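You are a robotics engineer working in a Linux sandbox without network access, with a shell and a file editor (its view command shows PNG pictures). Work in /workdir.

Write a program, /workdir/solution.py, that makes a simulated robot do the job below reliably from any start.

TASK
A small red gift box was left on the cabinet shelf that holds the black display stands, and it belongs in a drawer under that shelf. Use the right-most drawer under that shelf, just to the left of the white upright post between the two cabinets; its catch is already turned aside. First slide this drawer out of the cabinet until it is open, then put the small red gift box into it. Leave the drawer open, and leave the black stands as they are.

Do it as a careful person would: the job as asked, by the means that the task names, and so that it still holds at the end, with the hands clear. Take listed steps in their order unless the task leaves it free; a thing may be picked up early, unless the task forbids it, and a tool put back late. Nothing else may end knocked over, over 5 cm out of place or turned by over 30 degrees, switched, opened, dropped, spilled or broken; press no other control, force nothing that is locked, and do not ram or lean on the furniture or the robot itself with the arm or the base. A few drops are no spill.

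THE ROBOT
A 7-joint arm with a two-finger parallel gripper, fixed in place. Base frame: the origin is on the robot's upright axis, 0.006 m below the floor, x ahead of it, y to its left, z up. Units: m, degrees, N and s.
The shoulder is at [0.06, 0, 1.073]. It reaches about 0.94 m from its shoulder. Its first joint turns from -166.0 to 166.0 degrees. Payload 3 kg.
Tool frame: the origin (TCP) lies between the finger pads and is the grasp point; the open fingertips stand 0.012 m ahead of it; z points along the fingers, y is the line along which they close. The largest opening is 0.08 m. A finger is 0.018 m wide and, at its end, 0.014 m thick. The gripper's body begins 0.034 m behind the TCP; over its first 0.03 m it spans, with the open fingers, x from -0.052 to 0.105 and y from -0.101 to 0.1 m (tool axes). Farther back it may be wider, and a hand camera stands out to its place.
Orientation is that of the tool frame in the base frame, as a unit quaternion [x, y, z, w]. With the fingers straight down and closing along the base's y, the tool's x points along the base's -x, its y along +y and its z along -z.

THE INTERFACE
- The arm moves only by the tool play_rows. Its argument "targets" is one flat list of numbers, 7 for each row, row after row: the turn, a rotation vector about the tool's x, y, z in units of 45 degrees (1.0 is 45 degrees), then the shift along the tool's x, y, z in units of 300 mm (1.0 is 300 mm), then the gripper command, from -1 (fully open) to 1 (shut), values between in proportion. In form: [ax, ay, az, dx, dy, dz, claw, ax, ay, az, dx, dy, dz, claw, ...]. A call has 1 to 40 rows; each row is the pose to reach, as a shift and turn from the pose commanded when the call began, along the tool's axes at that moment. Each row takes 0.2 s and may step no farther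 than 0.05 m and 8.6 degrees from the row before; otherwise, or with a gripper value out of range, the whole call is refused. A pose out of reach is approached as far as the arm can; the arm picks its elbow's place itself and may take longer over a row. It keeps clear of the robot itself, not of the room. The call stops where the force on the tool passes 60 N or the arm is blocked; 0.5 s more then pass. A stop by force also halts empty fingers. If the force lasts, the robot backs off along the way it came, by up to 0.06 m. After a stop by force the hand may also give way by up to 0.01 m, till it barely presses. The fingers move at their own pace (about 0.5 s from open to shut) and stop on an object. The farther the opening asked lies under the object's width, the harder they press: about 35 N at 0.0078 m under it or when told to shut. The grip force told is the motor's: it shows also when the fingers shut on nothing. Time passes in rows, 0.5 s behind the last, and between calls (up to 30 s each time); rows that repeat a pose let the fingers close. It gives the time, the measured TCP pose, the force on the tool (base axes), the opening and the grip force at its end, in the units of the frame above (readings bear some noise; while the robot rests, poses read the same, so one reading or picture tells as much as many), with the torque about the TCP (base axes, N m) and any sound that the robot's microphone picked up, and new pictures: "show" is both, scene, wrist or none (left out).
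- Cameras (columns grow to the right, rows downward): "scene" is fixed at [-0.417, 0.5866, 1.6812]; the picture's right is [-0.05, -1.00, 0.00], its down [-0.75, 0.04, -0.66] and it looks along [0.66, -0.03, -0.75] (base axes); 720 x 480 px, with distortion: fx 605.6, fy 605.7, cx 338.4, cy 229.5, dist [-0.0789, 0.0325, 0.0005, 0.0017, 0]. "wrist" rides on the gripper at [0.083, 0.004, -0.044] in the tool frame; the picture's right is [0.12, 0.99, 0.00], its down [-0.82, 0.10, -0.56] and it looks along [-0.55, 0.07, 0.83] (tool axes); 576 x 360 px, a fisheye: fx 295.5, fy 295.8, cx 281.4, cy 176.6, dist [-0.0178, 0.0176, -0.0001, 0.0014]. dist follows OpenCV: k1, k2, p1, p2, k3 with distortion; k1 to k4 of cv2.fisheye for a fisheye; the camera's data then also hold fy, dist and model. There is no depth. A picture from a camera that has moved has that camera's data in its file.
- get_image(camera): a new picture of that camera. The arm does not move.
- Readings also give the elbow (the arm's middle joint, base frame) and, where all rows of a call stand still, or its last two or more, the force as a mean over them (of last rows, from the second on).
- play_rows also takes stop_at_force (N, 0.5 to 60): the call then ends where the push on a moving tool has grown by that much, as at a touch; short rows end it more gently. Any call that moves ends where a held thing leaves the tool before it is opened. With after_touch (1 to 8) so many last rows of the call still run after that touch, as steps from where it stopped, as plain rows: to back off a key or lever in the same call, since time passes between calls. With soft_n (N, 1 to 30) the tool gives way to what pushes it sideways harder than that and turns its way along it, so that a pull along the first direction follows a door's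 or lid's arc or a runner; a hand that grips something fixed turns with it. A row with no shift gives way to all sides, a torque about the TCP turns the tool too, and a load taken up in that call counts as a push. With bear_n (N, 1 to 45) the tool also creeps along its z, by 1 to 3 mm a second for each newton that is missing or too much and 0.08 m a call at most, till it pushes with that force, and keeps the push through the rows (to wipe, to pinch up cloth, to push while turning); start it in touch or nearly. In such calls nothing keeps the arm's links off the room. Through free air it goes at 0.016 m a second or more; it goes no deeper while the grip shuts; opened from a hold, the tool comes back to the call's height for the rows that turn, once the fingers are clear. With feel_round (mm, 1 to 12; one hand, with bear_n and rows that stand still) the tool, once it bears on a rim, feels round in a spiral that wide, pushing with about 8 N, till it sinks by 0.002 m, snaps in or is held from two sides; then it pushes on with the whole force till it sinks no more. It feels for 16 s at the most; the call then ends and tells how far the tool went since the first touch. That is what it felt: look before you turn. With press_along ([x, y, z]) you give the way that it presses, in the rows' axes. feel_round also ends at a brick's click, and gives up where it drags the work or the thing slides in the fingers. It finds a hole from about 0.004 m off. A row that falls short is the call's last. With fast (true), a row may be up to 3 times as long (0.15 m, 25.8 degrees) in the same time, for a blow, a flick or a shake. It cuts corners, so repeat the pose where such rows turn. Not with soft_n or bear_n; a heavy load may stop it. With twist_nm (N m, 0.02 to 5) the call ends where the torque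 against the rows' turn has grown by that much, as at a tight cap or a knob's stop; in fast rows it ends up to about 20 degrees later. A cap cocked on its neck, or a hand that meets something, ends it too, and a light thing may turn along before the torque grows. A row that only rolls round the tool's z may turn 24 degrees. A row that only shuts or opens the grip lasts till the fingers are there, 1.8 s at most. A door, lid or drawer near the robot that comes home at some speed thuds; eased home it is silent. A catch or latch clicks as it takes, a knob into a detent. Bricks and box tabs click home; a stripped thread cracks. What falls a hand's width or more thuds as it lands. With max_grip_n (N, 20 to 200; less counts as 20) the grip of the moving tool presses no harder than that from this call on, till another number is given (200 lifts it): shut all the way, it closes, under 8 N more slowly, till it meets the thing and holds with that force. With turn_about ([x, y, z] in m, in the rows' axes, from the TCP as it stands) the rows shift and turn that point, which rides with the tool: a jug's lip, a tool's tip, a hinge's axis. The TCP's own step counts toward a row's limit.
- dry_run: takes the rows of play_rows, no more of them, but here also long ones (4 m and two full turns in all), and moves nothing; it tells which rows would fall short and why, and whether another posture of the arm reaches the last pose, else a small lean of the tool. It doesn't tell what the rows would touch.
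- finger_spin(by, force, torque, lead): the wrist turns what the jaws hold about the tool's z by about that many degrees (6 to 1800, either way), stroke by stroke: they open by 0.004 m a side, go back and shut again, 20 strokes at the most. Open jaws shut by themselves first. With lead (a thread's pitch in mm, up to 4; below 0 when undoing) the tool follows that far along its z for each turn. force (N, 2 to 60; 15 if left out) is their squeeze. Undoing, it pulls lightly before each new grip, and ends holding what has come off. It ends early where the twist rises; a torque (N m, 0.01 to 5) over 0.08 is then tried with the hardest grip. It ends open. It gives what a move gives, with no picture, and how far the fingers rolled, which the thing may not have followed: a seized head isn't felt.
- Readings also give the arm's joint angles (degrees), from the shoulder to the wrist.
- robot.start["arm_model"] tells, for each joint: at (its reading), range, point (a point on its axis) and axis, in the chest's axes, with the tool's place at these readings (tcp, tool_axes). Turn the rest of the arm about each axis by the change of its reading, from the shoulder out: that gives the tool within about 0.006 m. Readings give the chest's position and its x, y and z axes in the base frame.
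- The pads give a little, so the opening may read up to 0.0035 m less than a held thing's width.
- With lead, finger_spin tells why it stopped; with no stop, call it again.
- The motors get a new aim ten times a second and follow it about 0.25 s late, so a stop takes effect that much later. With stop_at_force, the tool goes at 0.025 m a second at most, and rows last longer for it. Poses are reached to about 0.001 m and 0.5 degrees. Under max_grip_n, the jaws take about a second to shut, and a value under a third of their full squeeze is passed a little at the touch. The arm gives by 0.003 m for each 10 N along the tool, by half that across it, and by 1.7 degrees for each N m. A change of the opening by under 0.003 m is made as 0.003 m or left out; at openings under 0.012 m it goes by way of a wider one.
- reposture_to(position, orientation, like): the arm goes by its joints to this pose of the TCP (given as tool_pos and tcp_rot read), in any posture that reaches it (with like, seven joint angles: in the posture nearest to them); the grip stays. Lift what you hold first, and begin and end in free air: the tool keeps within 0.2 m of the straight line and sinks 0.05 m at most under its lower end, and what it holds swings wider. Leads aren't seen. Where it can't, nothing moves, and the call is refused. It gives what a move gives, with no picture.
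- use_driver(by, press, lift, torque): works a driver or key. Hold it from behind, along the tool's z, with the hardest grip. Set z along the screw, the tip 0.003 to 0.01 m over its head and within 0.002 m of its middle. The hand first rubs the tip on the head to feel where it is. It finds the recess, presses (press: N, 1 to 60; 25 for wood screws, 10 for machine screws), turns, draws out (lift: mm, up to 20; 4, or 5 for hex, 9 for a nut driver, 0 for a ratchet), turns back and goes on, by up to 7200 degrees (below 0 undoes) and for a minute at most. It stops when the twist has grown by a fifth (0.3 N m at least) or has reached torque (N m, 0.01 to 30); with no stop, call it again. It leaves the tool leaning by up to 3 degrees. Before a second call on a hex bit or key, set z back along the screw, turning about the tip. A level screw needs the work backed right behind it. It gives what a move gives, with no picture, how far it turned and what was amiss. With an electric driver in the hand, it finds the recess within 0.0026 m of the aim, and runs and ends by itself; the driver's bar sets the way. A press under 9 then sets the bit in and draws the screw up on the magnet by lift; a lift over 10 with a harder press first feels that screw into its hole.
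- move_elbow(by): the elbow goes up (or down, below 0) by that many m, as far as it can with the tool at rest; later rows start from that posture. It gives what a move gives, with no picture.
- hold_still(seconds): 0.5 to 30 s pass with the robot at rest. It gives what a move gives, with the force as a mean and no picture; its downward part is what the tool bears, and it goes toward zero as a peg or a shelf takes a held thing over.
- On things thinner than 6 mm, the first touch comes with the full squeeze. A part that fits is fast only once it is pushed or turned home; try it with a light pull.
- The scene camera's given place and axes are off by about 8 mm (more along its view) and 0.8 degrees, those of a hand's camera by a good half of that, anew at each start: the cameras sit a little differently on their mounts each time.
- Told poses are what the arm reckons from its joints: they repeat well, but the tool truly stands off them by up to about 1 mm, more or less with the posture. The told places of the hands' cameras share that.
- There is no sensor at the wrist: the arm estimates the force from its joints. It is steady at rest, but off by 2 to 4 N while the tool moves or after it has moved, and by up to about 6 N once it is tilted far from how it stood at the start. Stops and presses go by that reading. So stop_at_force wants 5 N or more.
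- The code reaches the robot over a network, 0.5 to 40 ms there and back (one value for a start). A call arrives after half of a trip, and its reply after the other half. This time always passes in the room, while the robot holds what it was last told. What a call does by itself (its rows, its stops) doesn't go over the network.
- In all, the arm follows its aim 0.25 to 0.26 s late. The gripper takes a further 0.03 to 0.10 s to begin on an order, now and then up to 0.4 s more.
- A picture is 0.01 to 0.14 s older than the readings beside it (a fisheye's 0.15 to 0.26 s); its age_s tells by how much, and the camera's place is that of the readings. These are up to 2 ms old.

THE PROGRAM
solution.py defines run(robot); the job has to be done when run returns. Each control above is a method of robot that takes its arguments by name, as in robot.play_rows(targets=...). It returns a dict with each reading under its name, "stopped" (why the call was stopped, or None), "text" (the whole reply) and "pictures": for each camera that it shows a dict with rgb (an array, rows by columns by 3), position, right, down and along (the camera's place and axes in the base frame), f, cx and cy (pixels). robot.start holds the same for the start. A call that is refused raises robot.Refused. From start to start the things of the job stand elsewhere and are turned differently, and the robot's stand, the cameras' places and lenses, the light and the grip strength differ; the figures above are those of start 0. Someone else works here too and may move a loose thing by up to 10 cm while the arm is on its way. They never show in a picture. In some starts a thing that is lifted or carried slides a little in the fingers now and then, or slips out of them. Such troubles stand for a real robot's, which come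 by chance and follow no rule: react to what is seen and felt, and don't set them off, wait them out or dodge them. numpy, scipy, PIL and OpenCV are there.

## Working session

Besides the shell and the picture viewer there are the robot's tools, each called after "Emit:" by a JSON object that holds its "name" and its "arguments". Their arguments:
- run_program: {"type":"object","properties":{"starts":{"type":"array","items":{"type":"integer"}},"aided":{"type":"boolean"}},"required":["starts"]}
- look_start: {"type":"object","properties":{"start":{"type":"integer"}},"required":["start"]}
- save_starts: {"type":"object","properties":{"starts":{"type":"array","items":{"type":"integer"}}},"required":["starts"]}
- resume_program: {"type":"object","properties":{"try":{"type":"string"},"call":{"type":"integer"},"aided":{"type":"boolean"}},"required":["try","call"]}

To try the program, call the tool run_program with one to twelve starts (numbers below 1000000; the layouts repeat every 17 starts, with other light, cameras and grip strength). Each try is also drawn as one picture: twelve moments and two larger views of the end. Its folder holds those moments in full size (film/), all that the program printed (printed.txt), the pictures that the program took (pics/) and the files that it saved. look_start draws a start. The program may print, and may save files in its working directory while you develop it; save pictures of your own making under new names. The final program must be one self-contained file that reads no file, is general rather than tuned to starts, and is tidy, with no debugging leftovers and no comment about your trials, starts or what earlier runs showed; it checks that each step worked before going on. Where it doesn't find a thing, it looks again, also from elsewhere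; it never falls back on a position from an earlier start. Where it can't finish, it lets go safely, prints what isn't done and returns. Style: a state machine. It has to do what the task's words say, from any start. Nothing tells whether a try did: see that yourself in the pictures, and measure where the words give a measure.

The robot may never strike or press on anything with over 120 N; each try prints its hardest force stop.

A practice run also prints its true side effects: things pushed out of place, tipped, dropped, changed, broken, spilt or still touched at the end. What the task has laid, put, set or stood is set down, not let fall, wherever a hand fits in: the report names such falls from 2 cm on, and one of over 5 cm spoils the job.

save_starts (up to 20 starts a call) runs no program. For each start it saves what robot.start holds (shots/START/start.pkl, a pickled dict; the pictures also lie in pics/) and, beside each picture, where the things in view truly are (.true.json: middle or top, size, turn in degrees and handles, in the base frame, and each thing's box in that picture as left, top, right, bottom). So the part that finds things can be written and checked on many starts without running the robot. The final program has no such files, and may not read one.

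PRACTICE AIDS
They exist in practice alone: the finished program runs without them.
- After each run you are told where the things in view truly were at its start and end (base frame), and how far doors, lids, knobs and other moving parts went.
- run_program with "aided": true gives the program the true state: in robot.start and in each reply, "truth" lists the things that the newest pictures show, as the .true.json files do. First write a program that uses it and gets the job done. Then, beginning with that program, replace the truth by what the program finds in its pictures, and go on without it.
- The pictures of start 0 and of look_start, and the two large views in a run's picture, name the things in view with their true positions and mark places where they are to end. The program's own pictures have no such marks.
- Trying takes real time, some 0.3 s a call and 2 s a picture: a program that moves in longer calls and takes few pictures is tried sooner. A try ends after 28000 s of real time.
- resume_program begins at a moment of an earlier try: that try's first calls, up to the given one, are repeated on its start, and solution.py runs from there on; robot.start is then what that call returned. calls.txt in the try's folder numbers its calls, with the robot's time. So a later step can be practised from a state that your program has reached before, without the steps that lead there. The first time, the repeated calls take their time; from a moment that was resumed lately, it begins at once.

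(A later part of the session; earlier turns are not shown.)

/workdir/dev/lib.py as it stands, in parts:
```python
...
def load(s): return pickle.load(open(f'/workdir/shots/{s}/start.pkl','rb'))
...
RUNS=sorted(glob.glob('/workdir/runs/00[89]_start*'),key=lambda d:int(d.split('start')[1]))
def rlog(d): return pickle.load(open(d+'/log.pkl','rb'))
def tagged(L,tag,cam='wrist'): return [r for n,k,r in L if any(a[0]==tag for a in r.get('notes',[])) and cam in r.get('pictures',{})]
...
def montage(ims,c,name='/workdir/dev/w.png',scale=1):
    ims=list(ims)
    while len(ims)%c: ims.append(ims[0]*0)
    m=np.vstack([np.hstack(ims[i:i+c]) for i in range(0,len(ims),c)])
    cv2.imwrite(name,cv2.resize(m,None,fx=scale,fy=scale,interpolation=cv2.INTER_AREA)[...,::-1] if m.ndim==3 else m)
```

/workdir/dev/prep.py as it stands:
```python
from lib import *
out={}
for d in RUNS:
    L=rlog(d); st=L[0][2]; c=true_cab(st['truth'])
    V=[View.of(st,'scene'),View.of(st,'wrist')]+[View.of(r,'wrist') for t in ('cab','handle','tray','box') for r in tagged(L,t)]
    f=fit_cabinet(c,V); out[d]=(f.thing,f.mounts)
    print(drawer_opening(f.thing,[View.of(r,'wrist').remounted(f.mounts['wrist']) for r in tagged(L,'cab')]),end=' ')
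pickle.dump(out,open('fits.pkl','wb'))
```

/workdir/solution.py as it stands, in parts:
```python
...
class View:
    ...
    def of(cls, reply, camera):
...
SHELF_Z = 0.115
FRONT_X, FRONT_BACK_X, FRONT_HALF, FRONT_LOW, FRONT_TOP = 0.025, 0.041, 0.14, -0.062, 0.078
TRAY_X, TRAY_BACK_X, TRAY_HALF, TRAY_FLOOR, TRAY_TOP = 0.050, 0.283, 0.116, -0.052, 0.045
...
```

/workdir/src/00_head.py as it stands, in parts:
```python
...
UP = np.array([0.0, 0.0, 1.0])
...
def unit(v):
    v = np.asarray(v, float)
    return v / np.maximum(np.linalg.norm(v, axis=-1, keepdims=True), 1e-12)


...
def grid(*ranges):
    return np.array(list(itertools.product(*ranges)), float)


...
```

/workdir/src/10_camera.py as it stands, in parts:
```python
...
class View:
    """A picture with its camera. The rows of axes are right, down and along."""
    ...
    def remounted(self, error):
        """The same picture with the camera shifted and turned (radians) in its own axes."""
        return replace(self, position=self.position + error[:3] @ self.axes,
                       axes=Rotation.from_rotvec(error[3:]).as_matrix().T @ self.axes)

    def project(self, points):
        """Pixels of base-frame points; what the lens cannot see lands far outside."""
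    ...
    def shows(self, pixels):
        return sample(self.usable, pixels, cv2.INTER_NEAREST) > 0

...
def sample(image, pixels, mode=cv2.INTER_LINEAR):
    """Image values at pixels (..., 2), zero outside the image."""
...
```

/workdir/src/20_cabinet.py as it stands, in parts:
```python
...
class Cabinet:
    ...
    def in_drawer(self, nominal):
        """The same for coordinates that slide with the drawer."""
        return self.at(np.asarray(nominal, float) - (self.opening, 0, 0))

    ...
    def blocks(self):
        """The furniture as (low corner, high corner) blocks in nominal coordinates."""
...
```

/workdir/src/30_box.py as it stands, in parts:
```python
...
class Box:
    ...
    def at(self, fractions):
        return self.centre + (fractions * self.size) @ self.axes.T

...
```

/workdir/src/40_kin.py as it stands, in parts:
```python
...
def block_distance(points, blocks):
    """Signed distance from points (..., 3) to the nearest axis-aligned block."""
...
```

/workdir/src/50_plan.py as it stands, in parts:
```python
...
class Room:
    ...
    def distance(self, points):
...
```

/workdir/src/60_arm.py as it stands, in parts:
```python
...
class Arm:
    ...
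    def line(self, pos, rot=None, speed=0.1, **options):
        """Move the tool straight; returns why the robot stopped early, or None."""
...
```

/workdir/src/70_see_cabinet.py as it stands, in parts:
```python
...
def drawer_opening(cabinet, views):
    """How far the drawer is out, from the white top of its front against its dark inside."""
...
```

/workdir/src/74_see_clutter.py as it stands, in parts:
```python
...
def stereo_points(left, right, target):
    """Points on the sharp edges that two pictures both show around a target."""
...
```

View /workdir/dev/w.png

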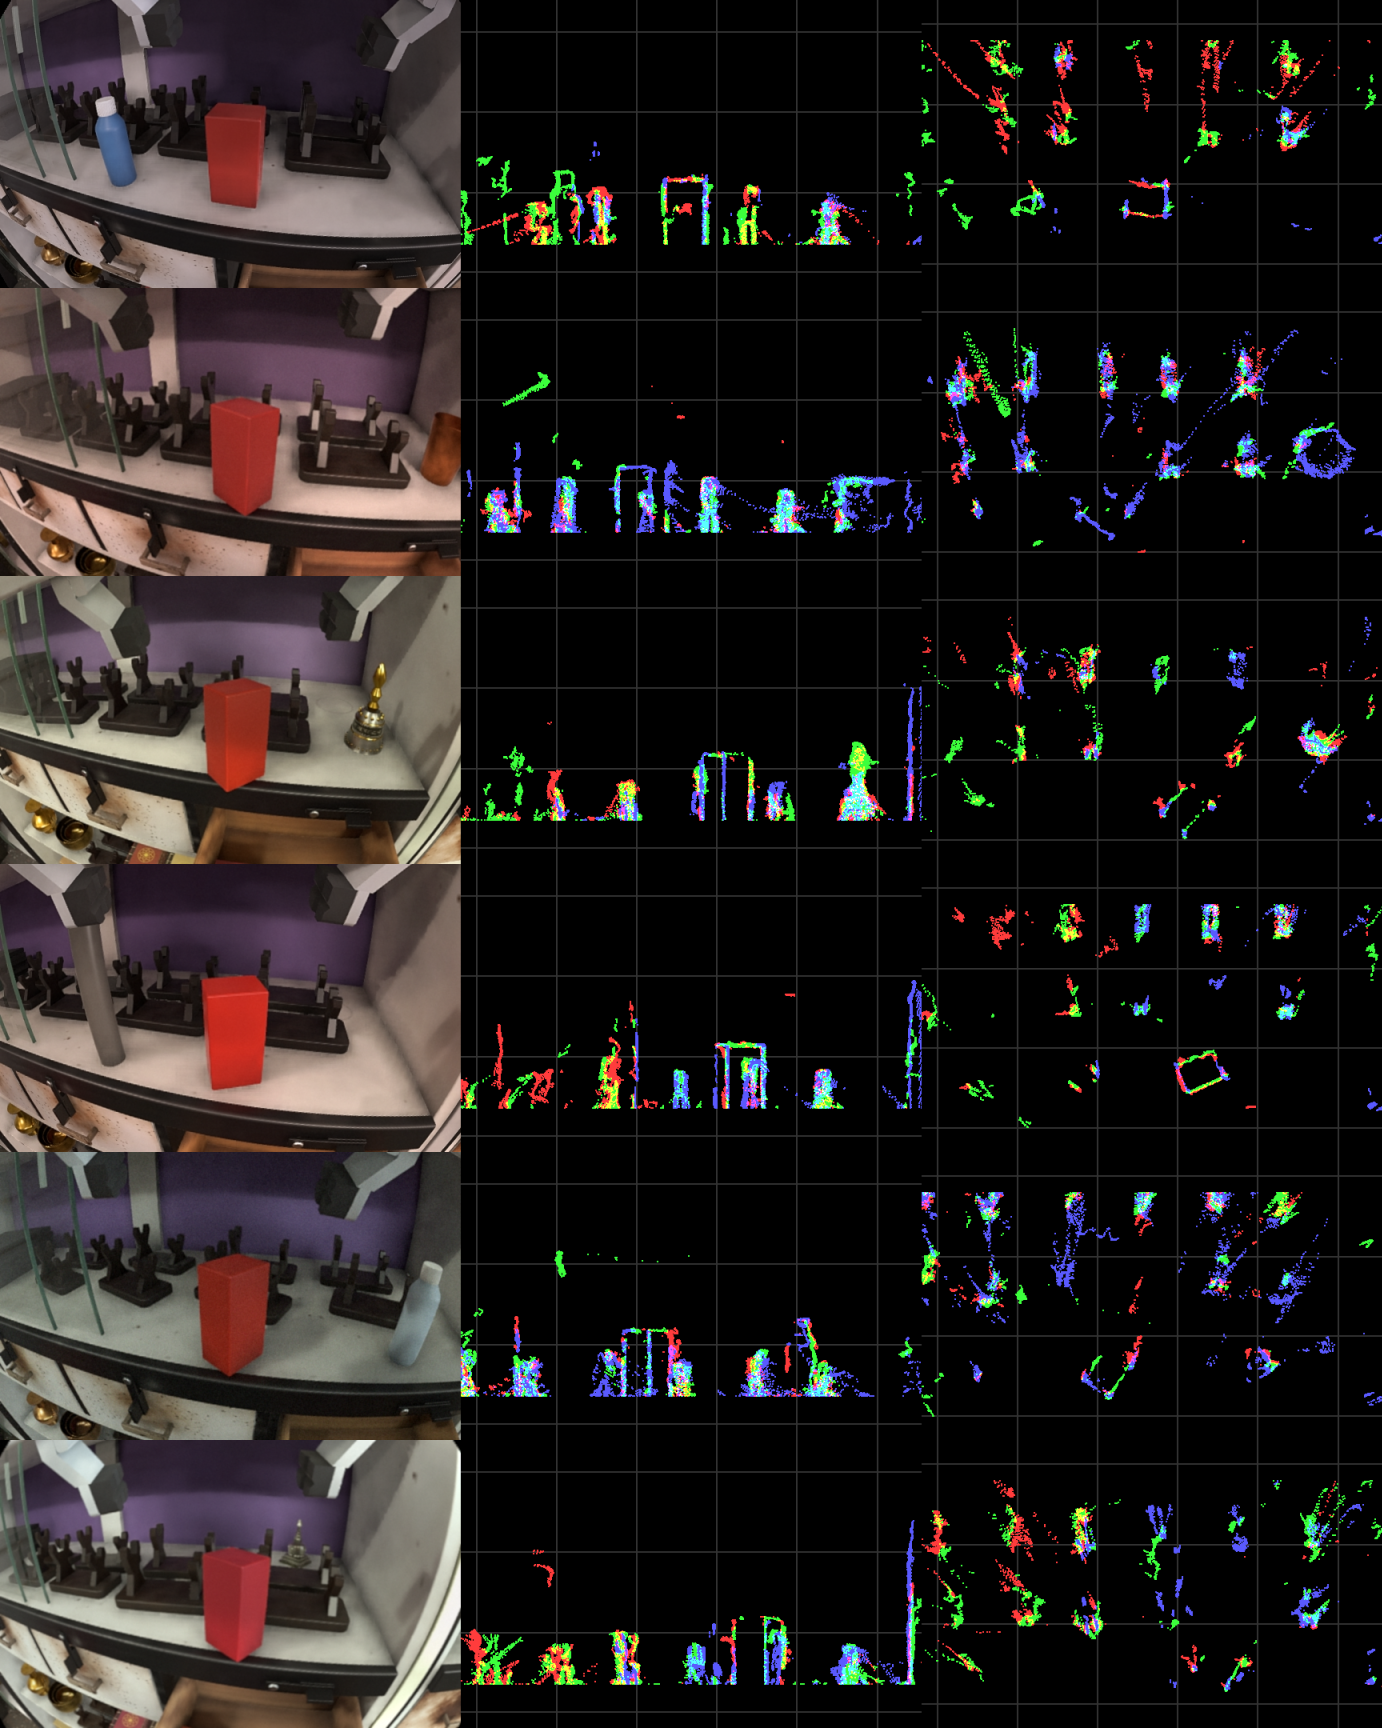

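```bash
cd /workdir/dev && cat > t.py <<'E'
from lib import *
F=pickle.load(open('fits.pkl','rb'))
np.set_printoptions(precision=0)
for d in RUNS:
    L=rlog(d); cab,m=F[d]; W=[View.of(r,'wrist').remounted(m['wrist']) for r in tagged(L,'cab')]
    op=np.arange(-0.004,0.04,0.002); out=op[:,None,None]*(1,0,0)
    front = grid((FRONT_X,), np.arange(-0.125, 0.125, 0.0015), np.arange(-0.035, 0.04, 0.0015)); front=front[abs(front[:,1])>.055]
    S=[]
    for view in W:
        px=view.project(cab.at(front-out)); det=np.clip(1-view.light/(cv2.GaussianBlur(view.light,(0,0),2)+1),0,0.15)
        s=sample(det,px)*view.shows(px); S.append(unit(s-s.mean(1,keepdims=True)))
    print(sum((a*b).sum(1) for a,b in itertools.combinations(S,2))*33)
E
python3 t.py
```

```text
[13. 36. 59. 40. 14.  4.  1. -0. -1. -1. -3. -3. -3. 11. 19. 15.  5. -4. -8. -7. -6. -6.]
[20. 46. 52. 29. 11.  1. -2. -2. -1. -2. -3. -3.  4. 19. 18. 10. -1. -5. -6. -6. -6. -6.]
[ 8. 29. 54. 40. 17.  5. -1. -2. -2. -1. -2. -1. -2. 14. 19. 14.  2. -6. -7. -7. -6. -6.]
[11. 35. 53. 35. 14.  3. -0. -1. -1. -1. -2. -3. -3. 15. 15. 10. -1. -6. -7. -6. -5. -6.]
[11. 33. 55. 41. 20.  6.  0. -1. -1. -1. -2. -2. -2. 14. 16. 10. -2. -8. -8. -7. -6. -6.]
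[ 8. 27. 56. 48. 21.  7. -0. -1. -1. -1. -3. -4. -4.  2. 16. 14.  8. -1. -6. -7. -6. -6.]
[ 7. 30. 59. 44. 19.  6.  0. -1. -2. -1. -2. -2. -3. 11. 17. 13.  2. -6. -7. -6. -5. -6.]
[ 8. 31. 51. 34. 14.  3. -2. -2. -2. -2. -2. -2. -3.  9. 14. 11.  4. -4. -7. -6. -5. -5.]
[ 9. 29. 54. 45. 22.  7.  1. -2. -3. -2. -3. -3. -2. -1. 17. 19. 14.  3. -4. -6. -5. -5.]
[14. 37. 59. 40. 16.  3. -1. -2. -1. -0. -2. -3. -4. 12. 20. 16.  6. -4. -7. -6. -6. -7.]
[15. 36. 51. 38. 19.  6.  0. -1.  0. -1. -4. -4. -4. 17. 20. 15.  4. -4. -6. -6. -5. -5.]
[13. 40. 59. 38. 15.  3. -1. -1. -1. -2. -4. -4. -3. 13. 17. 13.  3. -4. -5. -5. -4. -5.]
[11. 36. 58. 41. 18.  6.  1. -1. -1. -0. -2. -1. -3.  3. 15. 14.  7. -1. -5. -5. -5. -6.]
[16. 44. 60. 36. 14.  3. -2. -2. -2. -2. -3. -4. -3. 17. 18. 12.  1. -6. -7. -6. -6. -6.]
```

```bash
cd /workdir && python3 - <<'E'
p='src/70_see_cabinet.py'; s=open(p).read()
a=s.index("    front = grid((FRONT_X,)")
s=s[:a]+'''    front = grid((FRONT_X,), np.arange(-0.125, 0.125, 0.0015), np.arange(-0.035, 0.04, 0.0015))
    beside_handle, stains = front[np.abs(front[:, 1]) > 0.055], []
    for view in views:
        pixels = view.project(cabinet.at(beside_handle - out[:40]))
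        specks = np.clip(1 - view.light / (cv2.GaussianBlur(view.light, (0, 0), 2) + 1), 0, 0.15)
        seen = sample(specks, pixels) * view.shows(pixels)
        stains.append(unit(seen - seen.mean(1, keepdims=True)))
    return openings[np.argmax(sum((a * b).sum(1) for a, b in itertools.combinations(stains, 2)))]


'''
open(p,'w').write(s)
E
cat >> src/74_see_clutter.py <<'E'
def things_on_shelf(cabinet, box, views):
    """Points on whatever else stands on the shelf, from pictures taken along a line."""
    clouds = []
    for left, right in zip(views, views[1:]):
        points = stereo_points(left, right, box.centre + 0.04 * UP)
        nominal = cabinet.nominal(points)
        inside = ((nominal > (0.025, -0.13, SHELF_Z + 0.015)) & (nominal < (0.28, 0.3, 0.38))).all(1)
        clouds.append(points[inside & (box.distance(points) > 0.018)])
    points = np.vstack(clouds)
    votes = sum(cKDTree(cloud).query(points, k=[4])[0][:, 0] < 0.006 for cloud in clouds)
    points = points[votes >= 2]
    # What is tall may go on beyond the pictures.
    tall = points[cabinet.nominal(points)[:, 2] > 0.27]
    return np.vstack([points] + [tall + rise * UP for rise in (0.03, 0.06, 0.09)])


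def things_in_tray(cabinet, views):
    """Points over those parts of the drawer's floor that no picture shows as bare wood."""
    def tint(view, nominal):
        smooth = cv2.GaussianBlur(view.rgb.astype(np.float32), (0, 0), 1.5)
        rgb = sample(smooth, view.project(cabinet.in_drawer(nominal)))
        return unit(rgb - rgb.mean(1, keepdims=True)), np.ptp(rgb, axis=1) / (rgb.max(1) + 1)

    def in_sight(view, nominal):
        eye = cabinet.nominal(view.position) + (cabinet.opening, 0, 0)
        sight_lines = nominal + np.linspace(0.03, 0.6, 30)[:, None, None] * (eye - nominal)
        clear = block_distance(sight_lines - (cabinet.opening, 0, 0), cabinet.blocks()).min(0) > 0
        return clear & view.shows(view.project(cabinet.in_drawer(nominal)))

    depths = np.arange(TRAY_X + 0.008, TRAY_BACK_X, 0.006)
    floor = grid(depths, np.linspace(0.008 - TRAY_HALF, TRAY_HALF - 0.008, 37), (TRAY_FLOOR,))
    walls = grid(depths, (-TRAY_HALF, TRAY_HALF), (0.015, 0.03))
    bare = np.zeros(len(floor), bool)
    for view in views:
        if in_sight(view, walls).any():
            wood_hue, wood_depth = (np.median(part, 0) for part in tint(view, walls[in_sight(view, walls)]))
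            hue, depth = tint(view, floor)
            bare |= in_sight(view, floor) & (hue @ unit(wood_hue) > 0.985) & (depth > wood_depth / 2)
    bare = cv2.medianBlur(bare.reshape(len(depths), -1).astype(np.uint8), 3).ravel() > 0
    return cabinet.in_drawer(np.vstack([floor[~bare] + (0, 0, z) for z in (0.01, 0.03, 0.05)]))


E
cat > dev/t_tray.py <<'E'
from lib import *
F=pickle.load(open('fits.pkl','rb')); ims=[]
for d in RUNS:
    L=rlog(d); cab,m=F[d]; W=[View.of(r,'wrist').remounted(m['wrist']) for r in tagged(L,'tray')][-2:]
    if not W: continue
    cab.opening=drawer_opening(cab,W); P=things_in_tray(cab,W); P=P[:len(P)//3]; im=W[1].rgb.copy()
    for p in W[1].project(P).astype(int): cv2.circle(im,tuple(map(int,p)),1,(0,255,0),-1)
    ims.append(im[:320,110:470])
montage(ims,5,scale=0.85)
E
cd dev && python3 prep.py && python3 t_tray.py
```

```text
0.0 0.0 0.0 0.0 0.0 0.001 0.0 0.0 0.001 0.0 0.0 0.0 0.0 0.0 
```

View /workdir/dev/w.png

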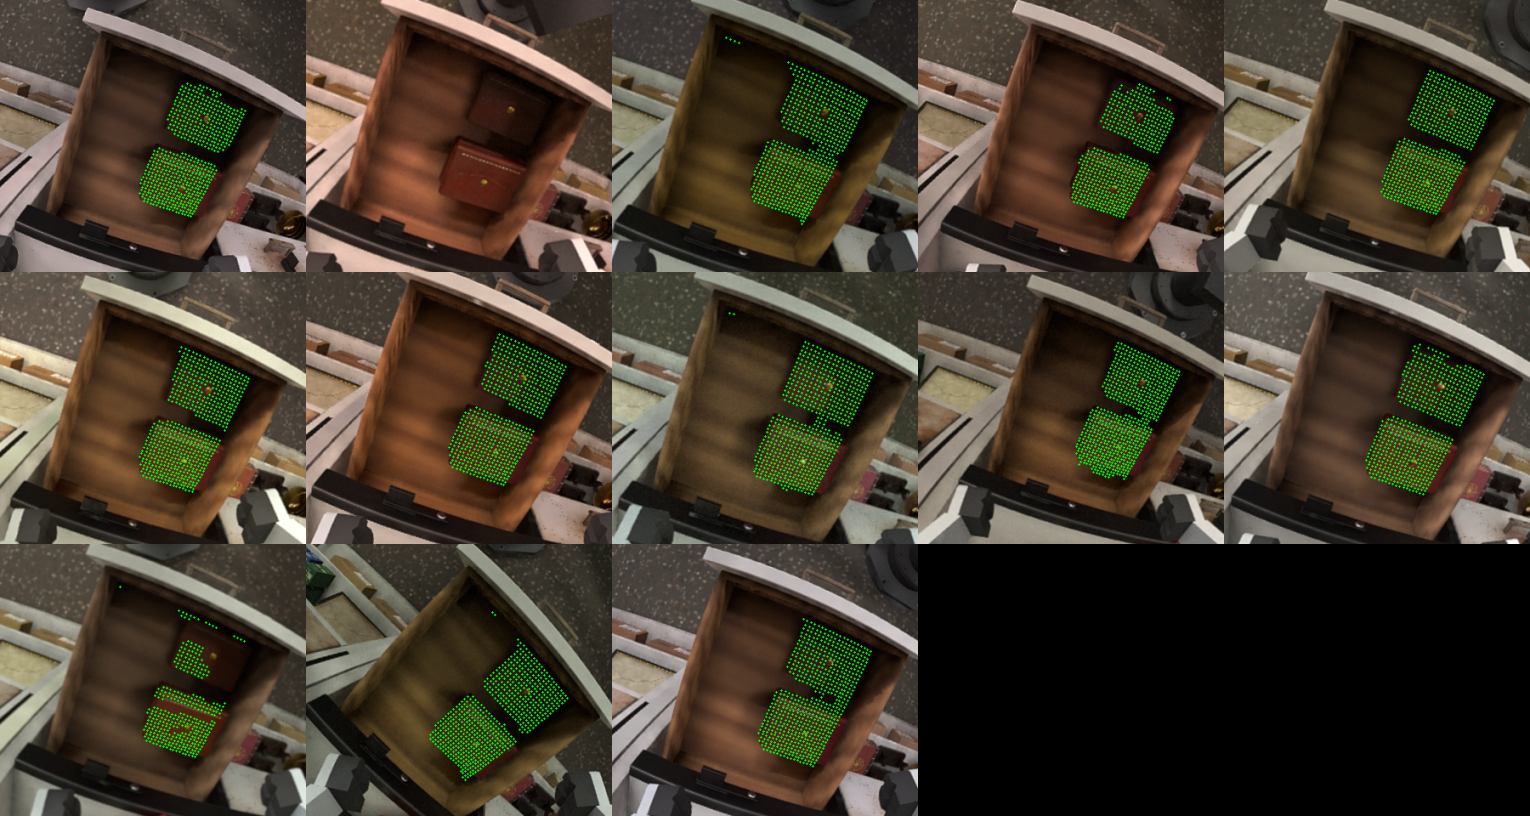

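```bash
cd /workdir/dev && cat > t.py <<'E'
from lib import *
F=pickle.load(open('fits.pkl','rb')); np.set_printoptions(precision=2); ims=[]
for d in RUNS:
    L=rlog(d); cab,m=F[d]; W=[View.of(r,'wrist').remounted(m['wrist']) for r in tagged(L,'tray')][-2:]
    if not W: continue
    cab.opening=drawer_opening(cab,W); v=W[1]
    sm=np.log(cv2.GaussianBlur(v.rgb.astype(np.float32),(0,0),1.5)+1); ch=np.diff(sm,axis=2)
    t=lambda n: sample(ch,v.project(cab.in_drawer(n)))
    ref=np.median(t(grid(np.arange(.06,.25,.01),(-TRAY_HALF,TRAY_HALF),(.015,.03))),0)
    o=[]
    for n in (grid(np.arange(.06,.25,.005),np.arange(-.1,-.02,.005),(TRAY_FLOOR,)),grid(np.arange(.075,.13,.005),np.arange(.02,.09,.005),(-.035,)),grid(np.arange(.175,.235,.005),np.arange(.02,.09,.005),(-.003,))):
        o.append(np.percentile(t(n)-ref,[3,50,97],axis=0).T.ravel())
    print(d[-7:],*o)
    P=cab.nominal(stereo_points(W[0],W[1],cab.in_drawer((.16,0,-.03))))+(cab.opening,0,0); P=P[(abs(P[:,1])<.15)&(P[:,0]>0)&(P[:,0]<.3)&(P[:,2]>-.07)&(P[:,2]<.09)]
    im=np.zeros((301,301),np.uint8); im[((.3-P[:,0])*1000).astype(int),((.15-P[:,1])*1000).astype(int)]=(P[:,2]+.07)/.16*255
    ims.append(cv2.applyColorMap(cv2.dilate(im,np.ones((2,2))),cv2.COLORMAP_TURBO)[...,::-1])
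montage(ims,5,scale=0.7)
E
python3 t.py
```

```text
_start0 [-0.12  0.    0.02 -0.13  0.01  0.04] [-0.49 -0.36 -0.25 -0.17  0.15  0.23] [-0.67 -0.56 -0.16 -0.12  0.18  0.22]
_start1 [-0.16  0.02  0.05 -0.2   0.04  0.08] [-0.34 -0.19 -0.08 -0.3   0.02  0.13] [-0.45 -0.34  0.04 -0.23 -0.03  0.1 ]
_start2 [-0.23 -0.    0.02 -0.65  0.03  0.1 ] [-0.52 -0.34 -0.18 -0.06  0.29  0.45] [-0.67 -0.54 -0.12 -0.12  0.17  0.4 ]
_start3 [-0.17 -0.01  0.02 -0.15  0.    0.04] [-0.6  -0.4  -0.23 -0.21  0.21  0.26] [-0.73 -0.59 -0.1  -0.17  0.2   0.26]
_start4 [-0.13 -0.05  0.03 -0.24 -0.11  0.05] [-0.67 -0.53 -0.3  -0.09  0.22  0.34] [-0.79 -0.67 -0.25 -0.08  0.29  0.36]
_start5 [-0.22  0.02  0.05 -0.29  0.04  0.09] [-0.48 -0.3  -0.16  0.    0.34  0.41] [-0.66 -0.53 -0.1   0.08  0.38  0.42]
_start6 [-0.16  0.    0.03 -0.34  0.02  0.08] [-0.51 -0.31 -0.15  0.17  0.5   0.58] [-0.71 -0.54 -0.06  0.26  0.58  0.61]
_start8 [-0.18 -0.    0.03 -0.29  0.02  0.07] [-0.54 -0.4  -0.19  0.08  0.39  0.47] [-0.73 -0.61 -0.14  0.22  0.45  0.49]
_start9 [-0.19  0.01  0.06 -0.35  0.03  0.1 ] [-0.66 -0.37 -0.2   0.16  0.49  0.58] [-0.67 -0.53 -0.11  0.25  0.53  0.56]
start10 [-0.09  0.    0.03 -0.08  0.01  0.05] [-0.57 -0.41 -0.19 -0.23  0.16  0.22] [-0.77 -0.64 -0.18 -0.09  0.19  0.23]
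start11 [-0.15  0.    0.03 -0.15  0.    0.04] [-0.6  -0.45 -0.31 -0.59 -0.25 -0.08] [-0.72 -0.6  -0.19 -0.66 -0.35 -0.13]
start13 [-0.18  0.01  0.04 -0.41  0.02  0.08] [-0.57 -0.37 -0.18  0.09  0.37  0.46] [-0.68 -0.54 -0.14  0.08  0.34  0.4 ]
start16 [-0.17  0.01  0.03 -0.19  0.03  0.07] [-0.63 -0.46 -0.26  0.16  0.45  0.5 ] [-0.87 -0.7  -0.16  0.13  0.53  0.56]
```

View /workdir/dev/w.png

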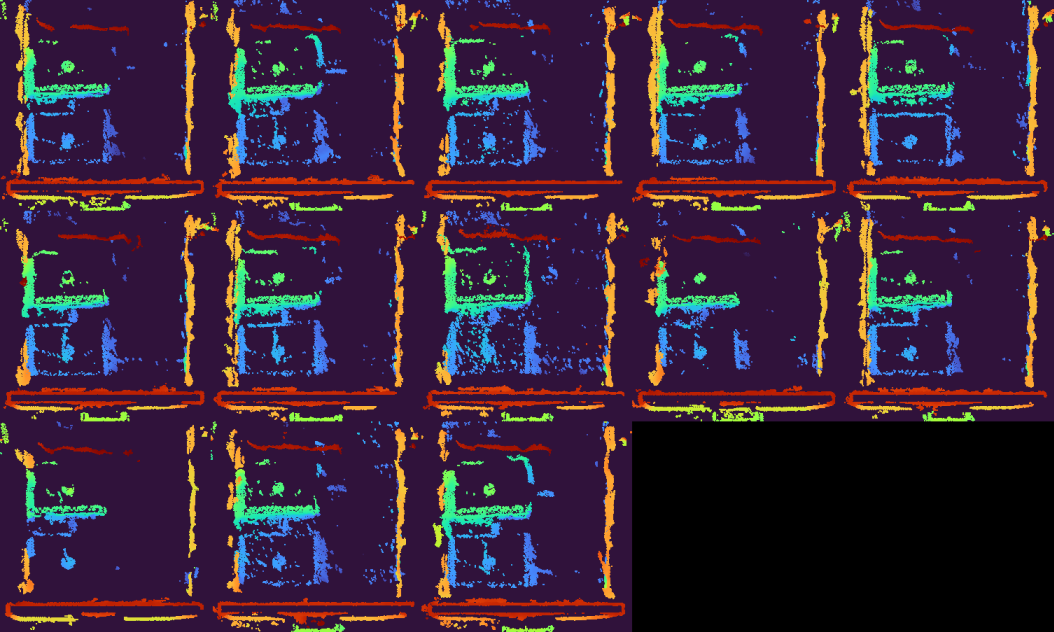

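```bash
cd /workdir && python3 - <<'E'
p='src/74_see_clutter.py'; s=open(p).read()
s=s.replace('''        rgb = sample(smooth, view.project(cabinet.in_drawer(nominal)))
        return unit(rgb - rgb.mean(1, keepdims=True)), np.ptp(rgb, axis=1) / (rgb.max(1) + 1)
''','''        return np.diff(np.log(sample(smooth, view.project(cabinet.in_drawer(nominal))) + 2))
''')
a=s.index("            wood_hue, wood_depth"); b=s.index("    bare = cv2.medianBlur")
s=s[:a]+'''            wood = np.median(tint(view, walls[in_sight(view, walls)]), 0)
            bare |= in_sight(view, floor) & (np.abs(tint(view, floor) - wood) < (0.12, 0.3)).all(1)
'''+s[b:]
open(p,'w').write(s)
E
cd dev && python3 t_tray.py
```

```text
(no output)
```

View /workdir/dev/w.png

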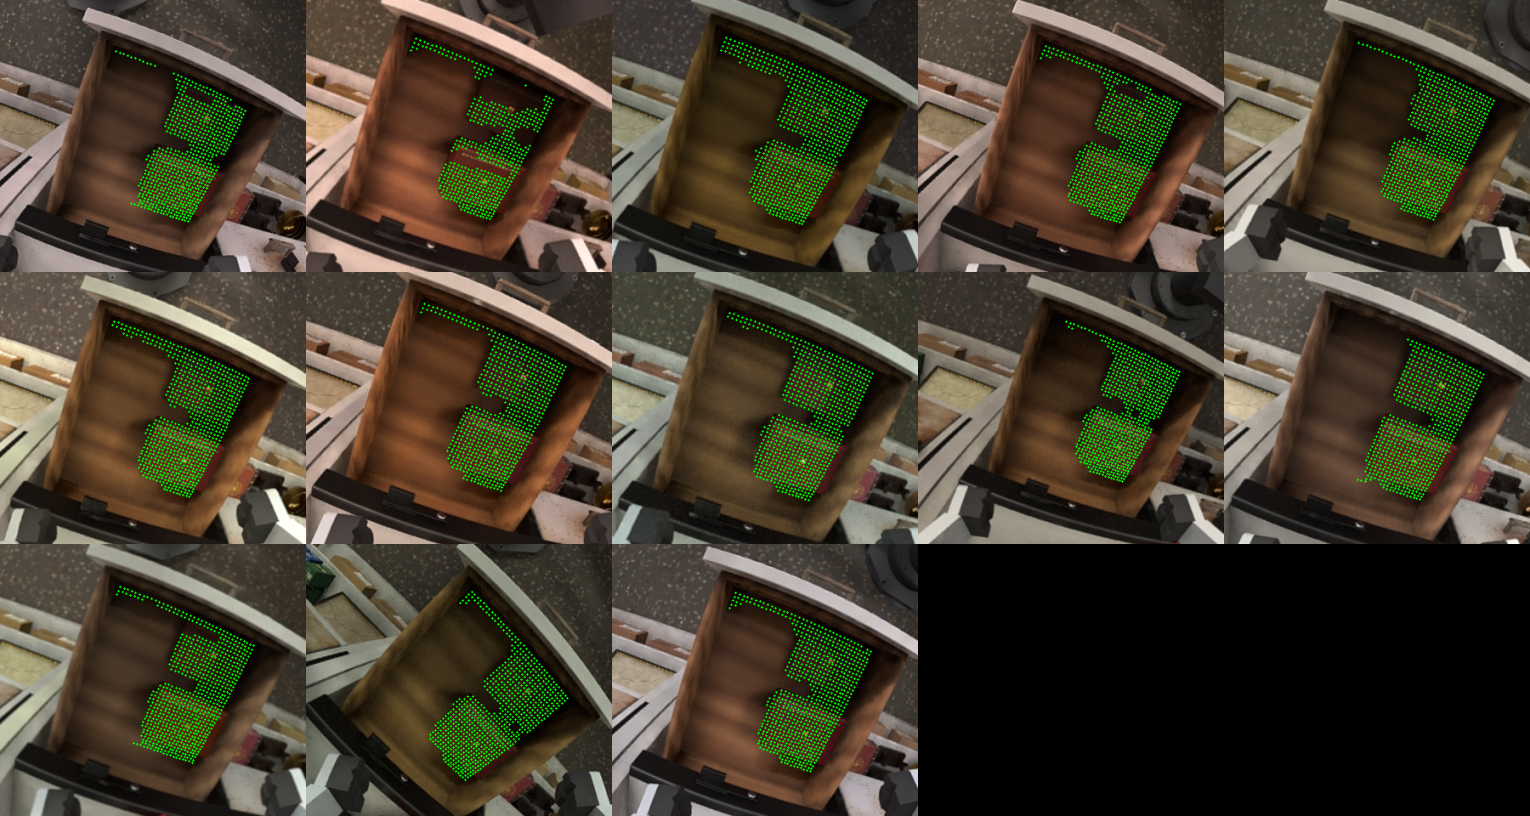

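```bash
cd /workdir && tail -n 7 runs/009_start13/trace.txt | cut -c1-330; echo; grep -A12 'atgrip' runs/008_start4/trace.txt | cut -c1-260; echo; tail -n 12 runs/009_start15/trace.txt | cut -c1-260; cat dev/plan_test.py dev/plan_all.py
```

```text
# pregrip [0. 0. 0.]
39 61.2 play 9  [0.1329, 0.7975, 1.0407] [95, 50, -8, 52, -24, 73, 84] [1.2, 2.2, 2.2] 0.08 0.1  
40 61.9 play 1 {'show': 'wrist'} [0.1329, 0.7976, 1.0409] [95, 50, -8, 52, -24, 73, 84] [1.2, 2.3, 2.0] 0.08 0.1  
# atgrip
41 64.8 play 3 {'max_grip_n': 25} [0.1329, 0.7976, 1.0409] [95, 50, -8, 52, -24, 73, 84] [1.4, 2.3, 2.1] 0.0376 25.9  
42 66.4 play 4  [0.1334, 0.7978, 1.0733] [95, 51, -8, 46, -24, 77, 82] [0.4, 1.9, 2.3] 0.0276 0.1 stopped in row 4: the held thing left the tool; the commanded pose is now the measured one 
# cpu 4.613464756

# atgrip
41 64.7 play 3 {'max_grip_n': 25} [0.3301, 0.661, 1.0173] [54, 23, 14, 104, 10, 32, -34] [1.2, -1.6, -0.7] 0.0467 23.9  
42 65.8 play 3  [0.331, 0.6607, 1.0359] [54, 22, 14, 103, 10, 34, -34] [0.2, -0.6, -1.5] 0.0464 23.9  
43 66.6 play 1 {'show': 'wrist'} [0.331, 0.6608, 1.036] [54, 22, 14, 103, 10, 34, -34] [0.5, -0.7, -1.4] 0.0464 23.3  
# held
44 68.9 play 9  [0.4181, 0.5599, 1.035] [42, 14, 15, 113, 20, 35, -51] [-1.1, 0.7, -1.7] 0.0462 23.2  
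45 71.5 play 10  [0.5279, 0.5249, 1.0359] [52, 18, -4, 108, -3, 29, 9] [0.1, -0.3, -1.8] 0.0462 23.1  
46 74.0 play 10  [0.5301, 0.5247, 0.8921] [54, 32, -6, 110, -2, 13, 10] [-0.5, -0.7, -2.1] 0.0462 22.6  
47 74.8 play 1 {'show': 'both'} [0.5294, 0.5252, 0.8917] [54, 32, -6, 110, -2, 13, 10] [-0.7, -0.9, -1.8] 0.0462 22.5  
# held
48 76.7 play 20 {'stop_at_force': 6} [0.5295, 0.5251, 0.8864] [54, 33, -6, 110, -2, 12, 10] [-0.3, -1.8, -0.6] 0.0462 22.8 stopped in row 7: the force on the tool changed by as much as was asked; the commanded pose now lies on the row's line, as far along as t
# down [0.0009 0.0001 0.0249]
49 78.0 play 3  [0.5293, 0.5253, 0.8865] [53, 33, -5, 110, -2, 12, 9] [0.6, -1.7, -0.2] 0.0662 0.1  

13 19.7 play 6 {'stop_at_force': 10} [0.3654, 0.5437, 0.9388] [87, 28, -11, 123, -108, 74, 64] [1.4, 0.3, -1.5] 0.0399 0.1  
14 21.0 play 3 {'max_grip_n': 200, 'soft_n': 12} [0.3651, 0.5439, 0.9398] [87, 28, -11, 123, -108, 74, 64] [0.6, 0.9, 0.3] 0.0168 27.5  
15 21.8 play 1  [0.3651, 0.5439, 0.9398] [87, 28, -11, 123, -108, 74, 64] [0.7, 1.0, 0.5] 0.0168 26.7  
# gripped
16 27.3 play 25 {'soft_n': 12} [0.1777, 0.3803, 0.9393] [101, 10, 4, 153, -87, 91, 74] [3.1, 6.0, -4.7] 0.0168 26.7  
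# pulled
17 29.7 play 11 {'stop_at_force': 10} [0.1681, 0.3726, 0.9393] [101, 10, 5, 154, -85, 92, 74] [3.5, 3.9, -0.5] 0.0168 26.7 stopped in row 9: the force on the tool changed by as much as was asked; the commanded pose now lies on the row's line, as far along as t
18 30.4 play 1  [0.1691, 0.3732, 0.9394] [101, 10, 5, 154, -85, 92, 74] [0.0, 1.1, -0.5] 0.0168 27.3  
19 31.8 play 3  [0.1705, 0.3742, 0.9403] [101, 10, 5, 154, -86, 92, 73] [2.1, 1.8, -1.2] 0.0397 0.1  
20 32.7 play 2 {'show': 'wrist'} [0.1493, 0.3554, 0.9402] [103, 9, 7, 156, -81, 93, 74] [2.2, 0.2, -1.0] 0.0397 0.1  
21 34.0 play 3  [0.1493, 0.3555, 0.9403] [103, 9, 7, 156, -81, 93, 74] [2.4, 0.3, -1.0] 0.0798 0.0  
# cpu 1.750159341
from lib import *
def setup(st):
    d=load(st); m=ArmModel(d); h,M,s,N=frame_from_truth(truth(st)); t=N['gift box']
    room=Room(Cabinet(h,np.degrees(np.arctan2(M[1,0],M[0,0])),s),Box(np.array(t['centre']),turn('z',t['yaw']),np.array(t['size'])))
    return d,room,Planner(m,room)
def purses(c): return cKDTree(c.in_drawer(np.vstack([grid(np.linspace(.06,.14,10),np.linspace(0,.11,12),(-.05,-.035)),grid(np.linspace(.165,.245,10),np.linspace(0,.11,12),(-.05,-.035,-.02,-.003))])))
if __name__=='__main__':
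  for st in map(int,sys.argv[1:]):
    d,room,pl=setup(st); c=room.cabinet; q0=np.radians(d['joint angles']); m=pl.model
    c.opening=.25; room.in_tray=purses(c)
    gp,gr,gw,gc=box_grips(room)
    for k in np.argsort(gc)[:200]:
        if not np.isfinite(gc[k]) or gp[k][2]>gp[0][2]+1e-4: continue
        w,r,cc=carries(room,gp[k],gr[k],room.box.seen_from(gp[k],gr[k]),3)
        z=c.axes.T@gr[k][:,2]; x=c.axes.T@gr[k][:,0]
        q,e=pl._follow(np.tile(gp[k],(30,1,1)),np.tile(gr[k],(30,1,1,1)),pl._seeds(np.tile(gp[k],(30,1))))
        print('%.2f'%gc[k],'yaw %.0f pitch %.0f'%(np.degrees(np.arctan2(z[1],z[0])),np.degrees(np.arcsin(-z[2]))),'cam',x.round(1),cc.min().round(2) if len(cc) else None,e.min().round(2),np.degrees(q[e.argmin()]).round())
from plan_test import *
def yp(c,r):
    z=c.axes.T@r[:,2]; x=c.axes.T@r[:,0]
    return 'yaw %.0f pitch %.0f cam %s'%(np.degrees(np.arctan2(z[1],z[0])),np.degrees(np.arcsin(-z[2])),x.round(1))
for st in range(17):
    d,room,pl=setup(st); c=room.cabinet; q0=np.radians(d['joint angles']); m=pl.model
    t=time.time()
    pos,rot,cost=handle_pulls(room)
    try:
        i,q=pl.choose(*subdivide(pos,rot,5),cost,q0); print(st,'pull',yp(c,rot[i,0]),c.nominal(pos[i,2])[0].round(2),cost[i].round(2),np.degrees(q).round(),'%.1fs'%(time.time()-t))
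    except StepFailed: print(st,'pull FAIL')
    c.opening=.25; room.in_tray=purses(c); t=time.time()
    gp,gr,gw,gc=box_grips(room); rows=[]
    for k in np.argsort(gc)[:24]:
        if not np.isfinite(gc[k]): break
        for w_,r_,c_ in zip(*carries(room,gp[k],gr[k],room.box.seen_from(gp[k],gr[k]),3)):
            rows.append((np.vstack([gp[k]-0.08*gr[k][:,2],w_]),np.concatenate([gr[k][None],r_]),gw[k],gc[k]+c_))
    try:
        pos,rot,width,cost=(np.array(x) for x in zip(*rows))
        i,q=pl.choose(*subdivide(pos,rot,3),cost,q0,seeds=8); room.box=None
        print('    grip',yp(c,rot[i,0]),'->',yp(c,rot[i,-1]),c.nominal(pos[i,-1]),cost[i].round(2),cost.min().round(2),room.around(pos[i,[1,-1]],rot[i,[1,-1]],hand_spheres(.07)),np.degrees(q).round(),'%.1fs'%(time.time()-t))
    except Exception as e: print('    grip FAIL',e)
```

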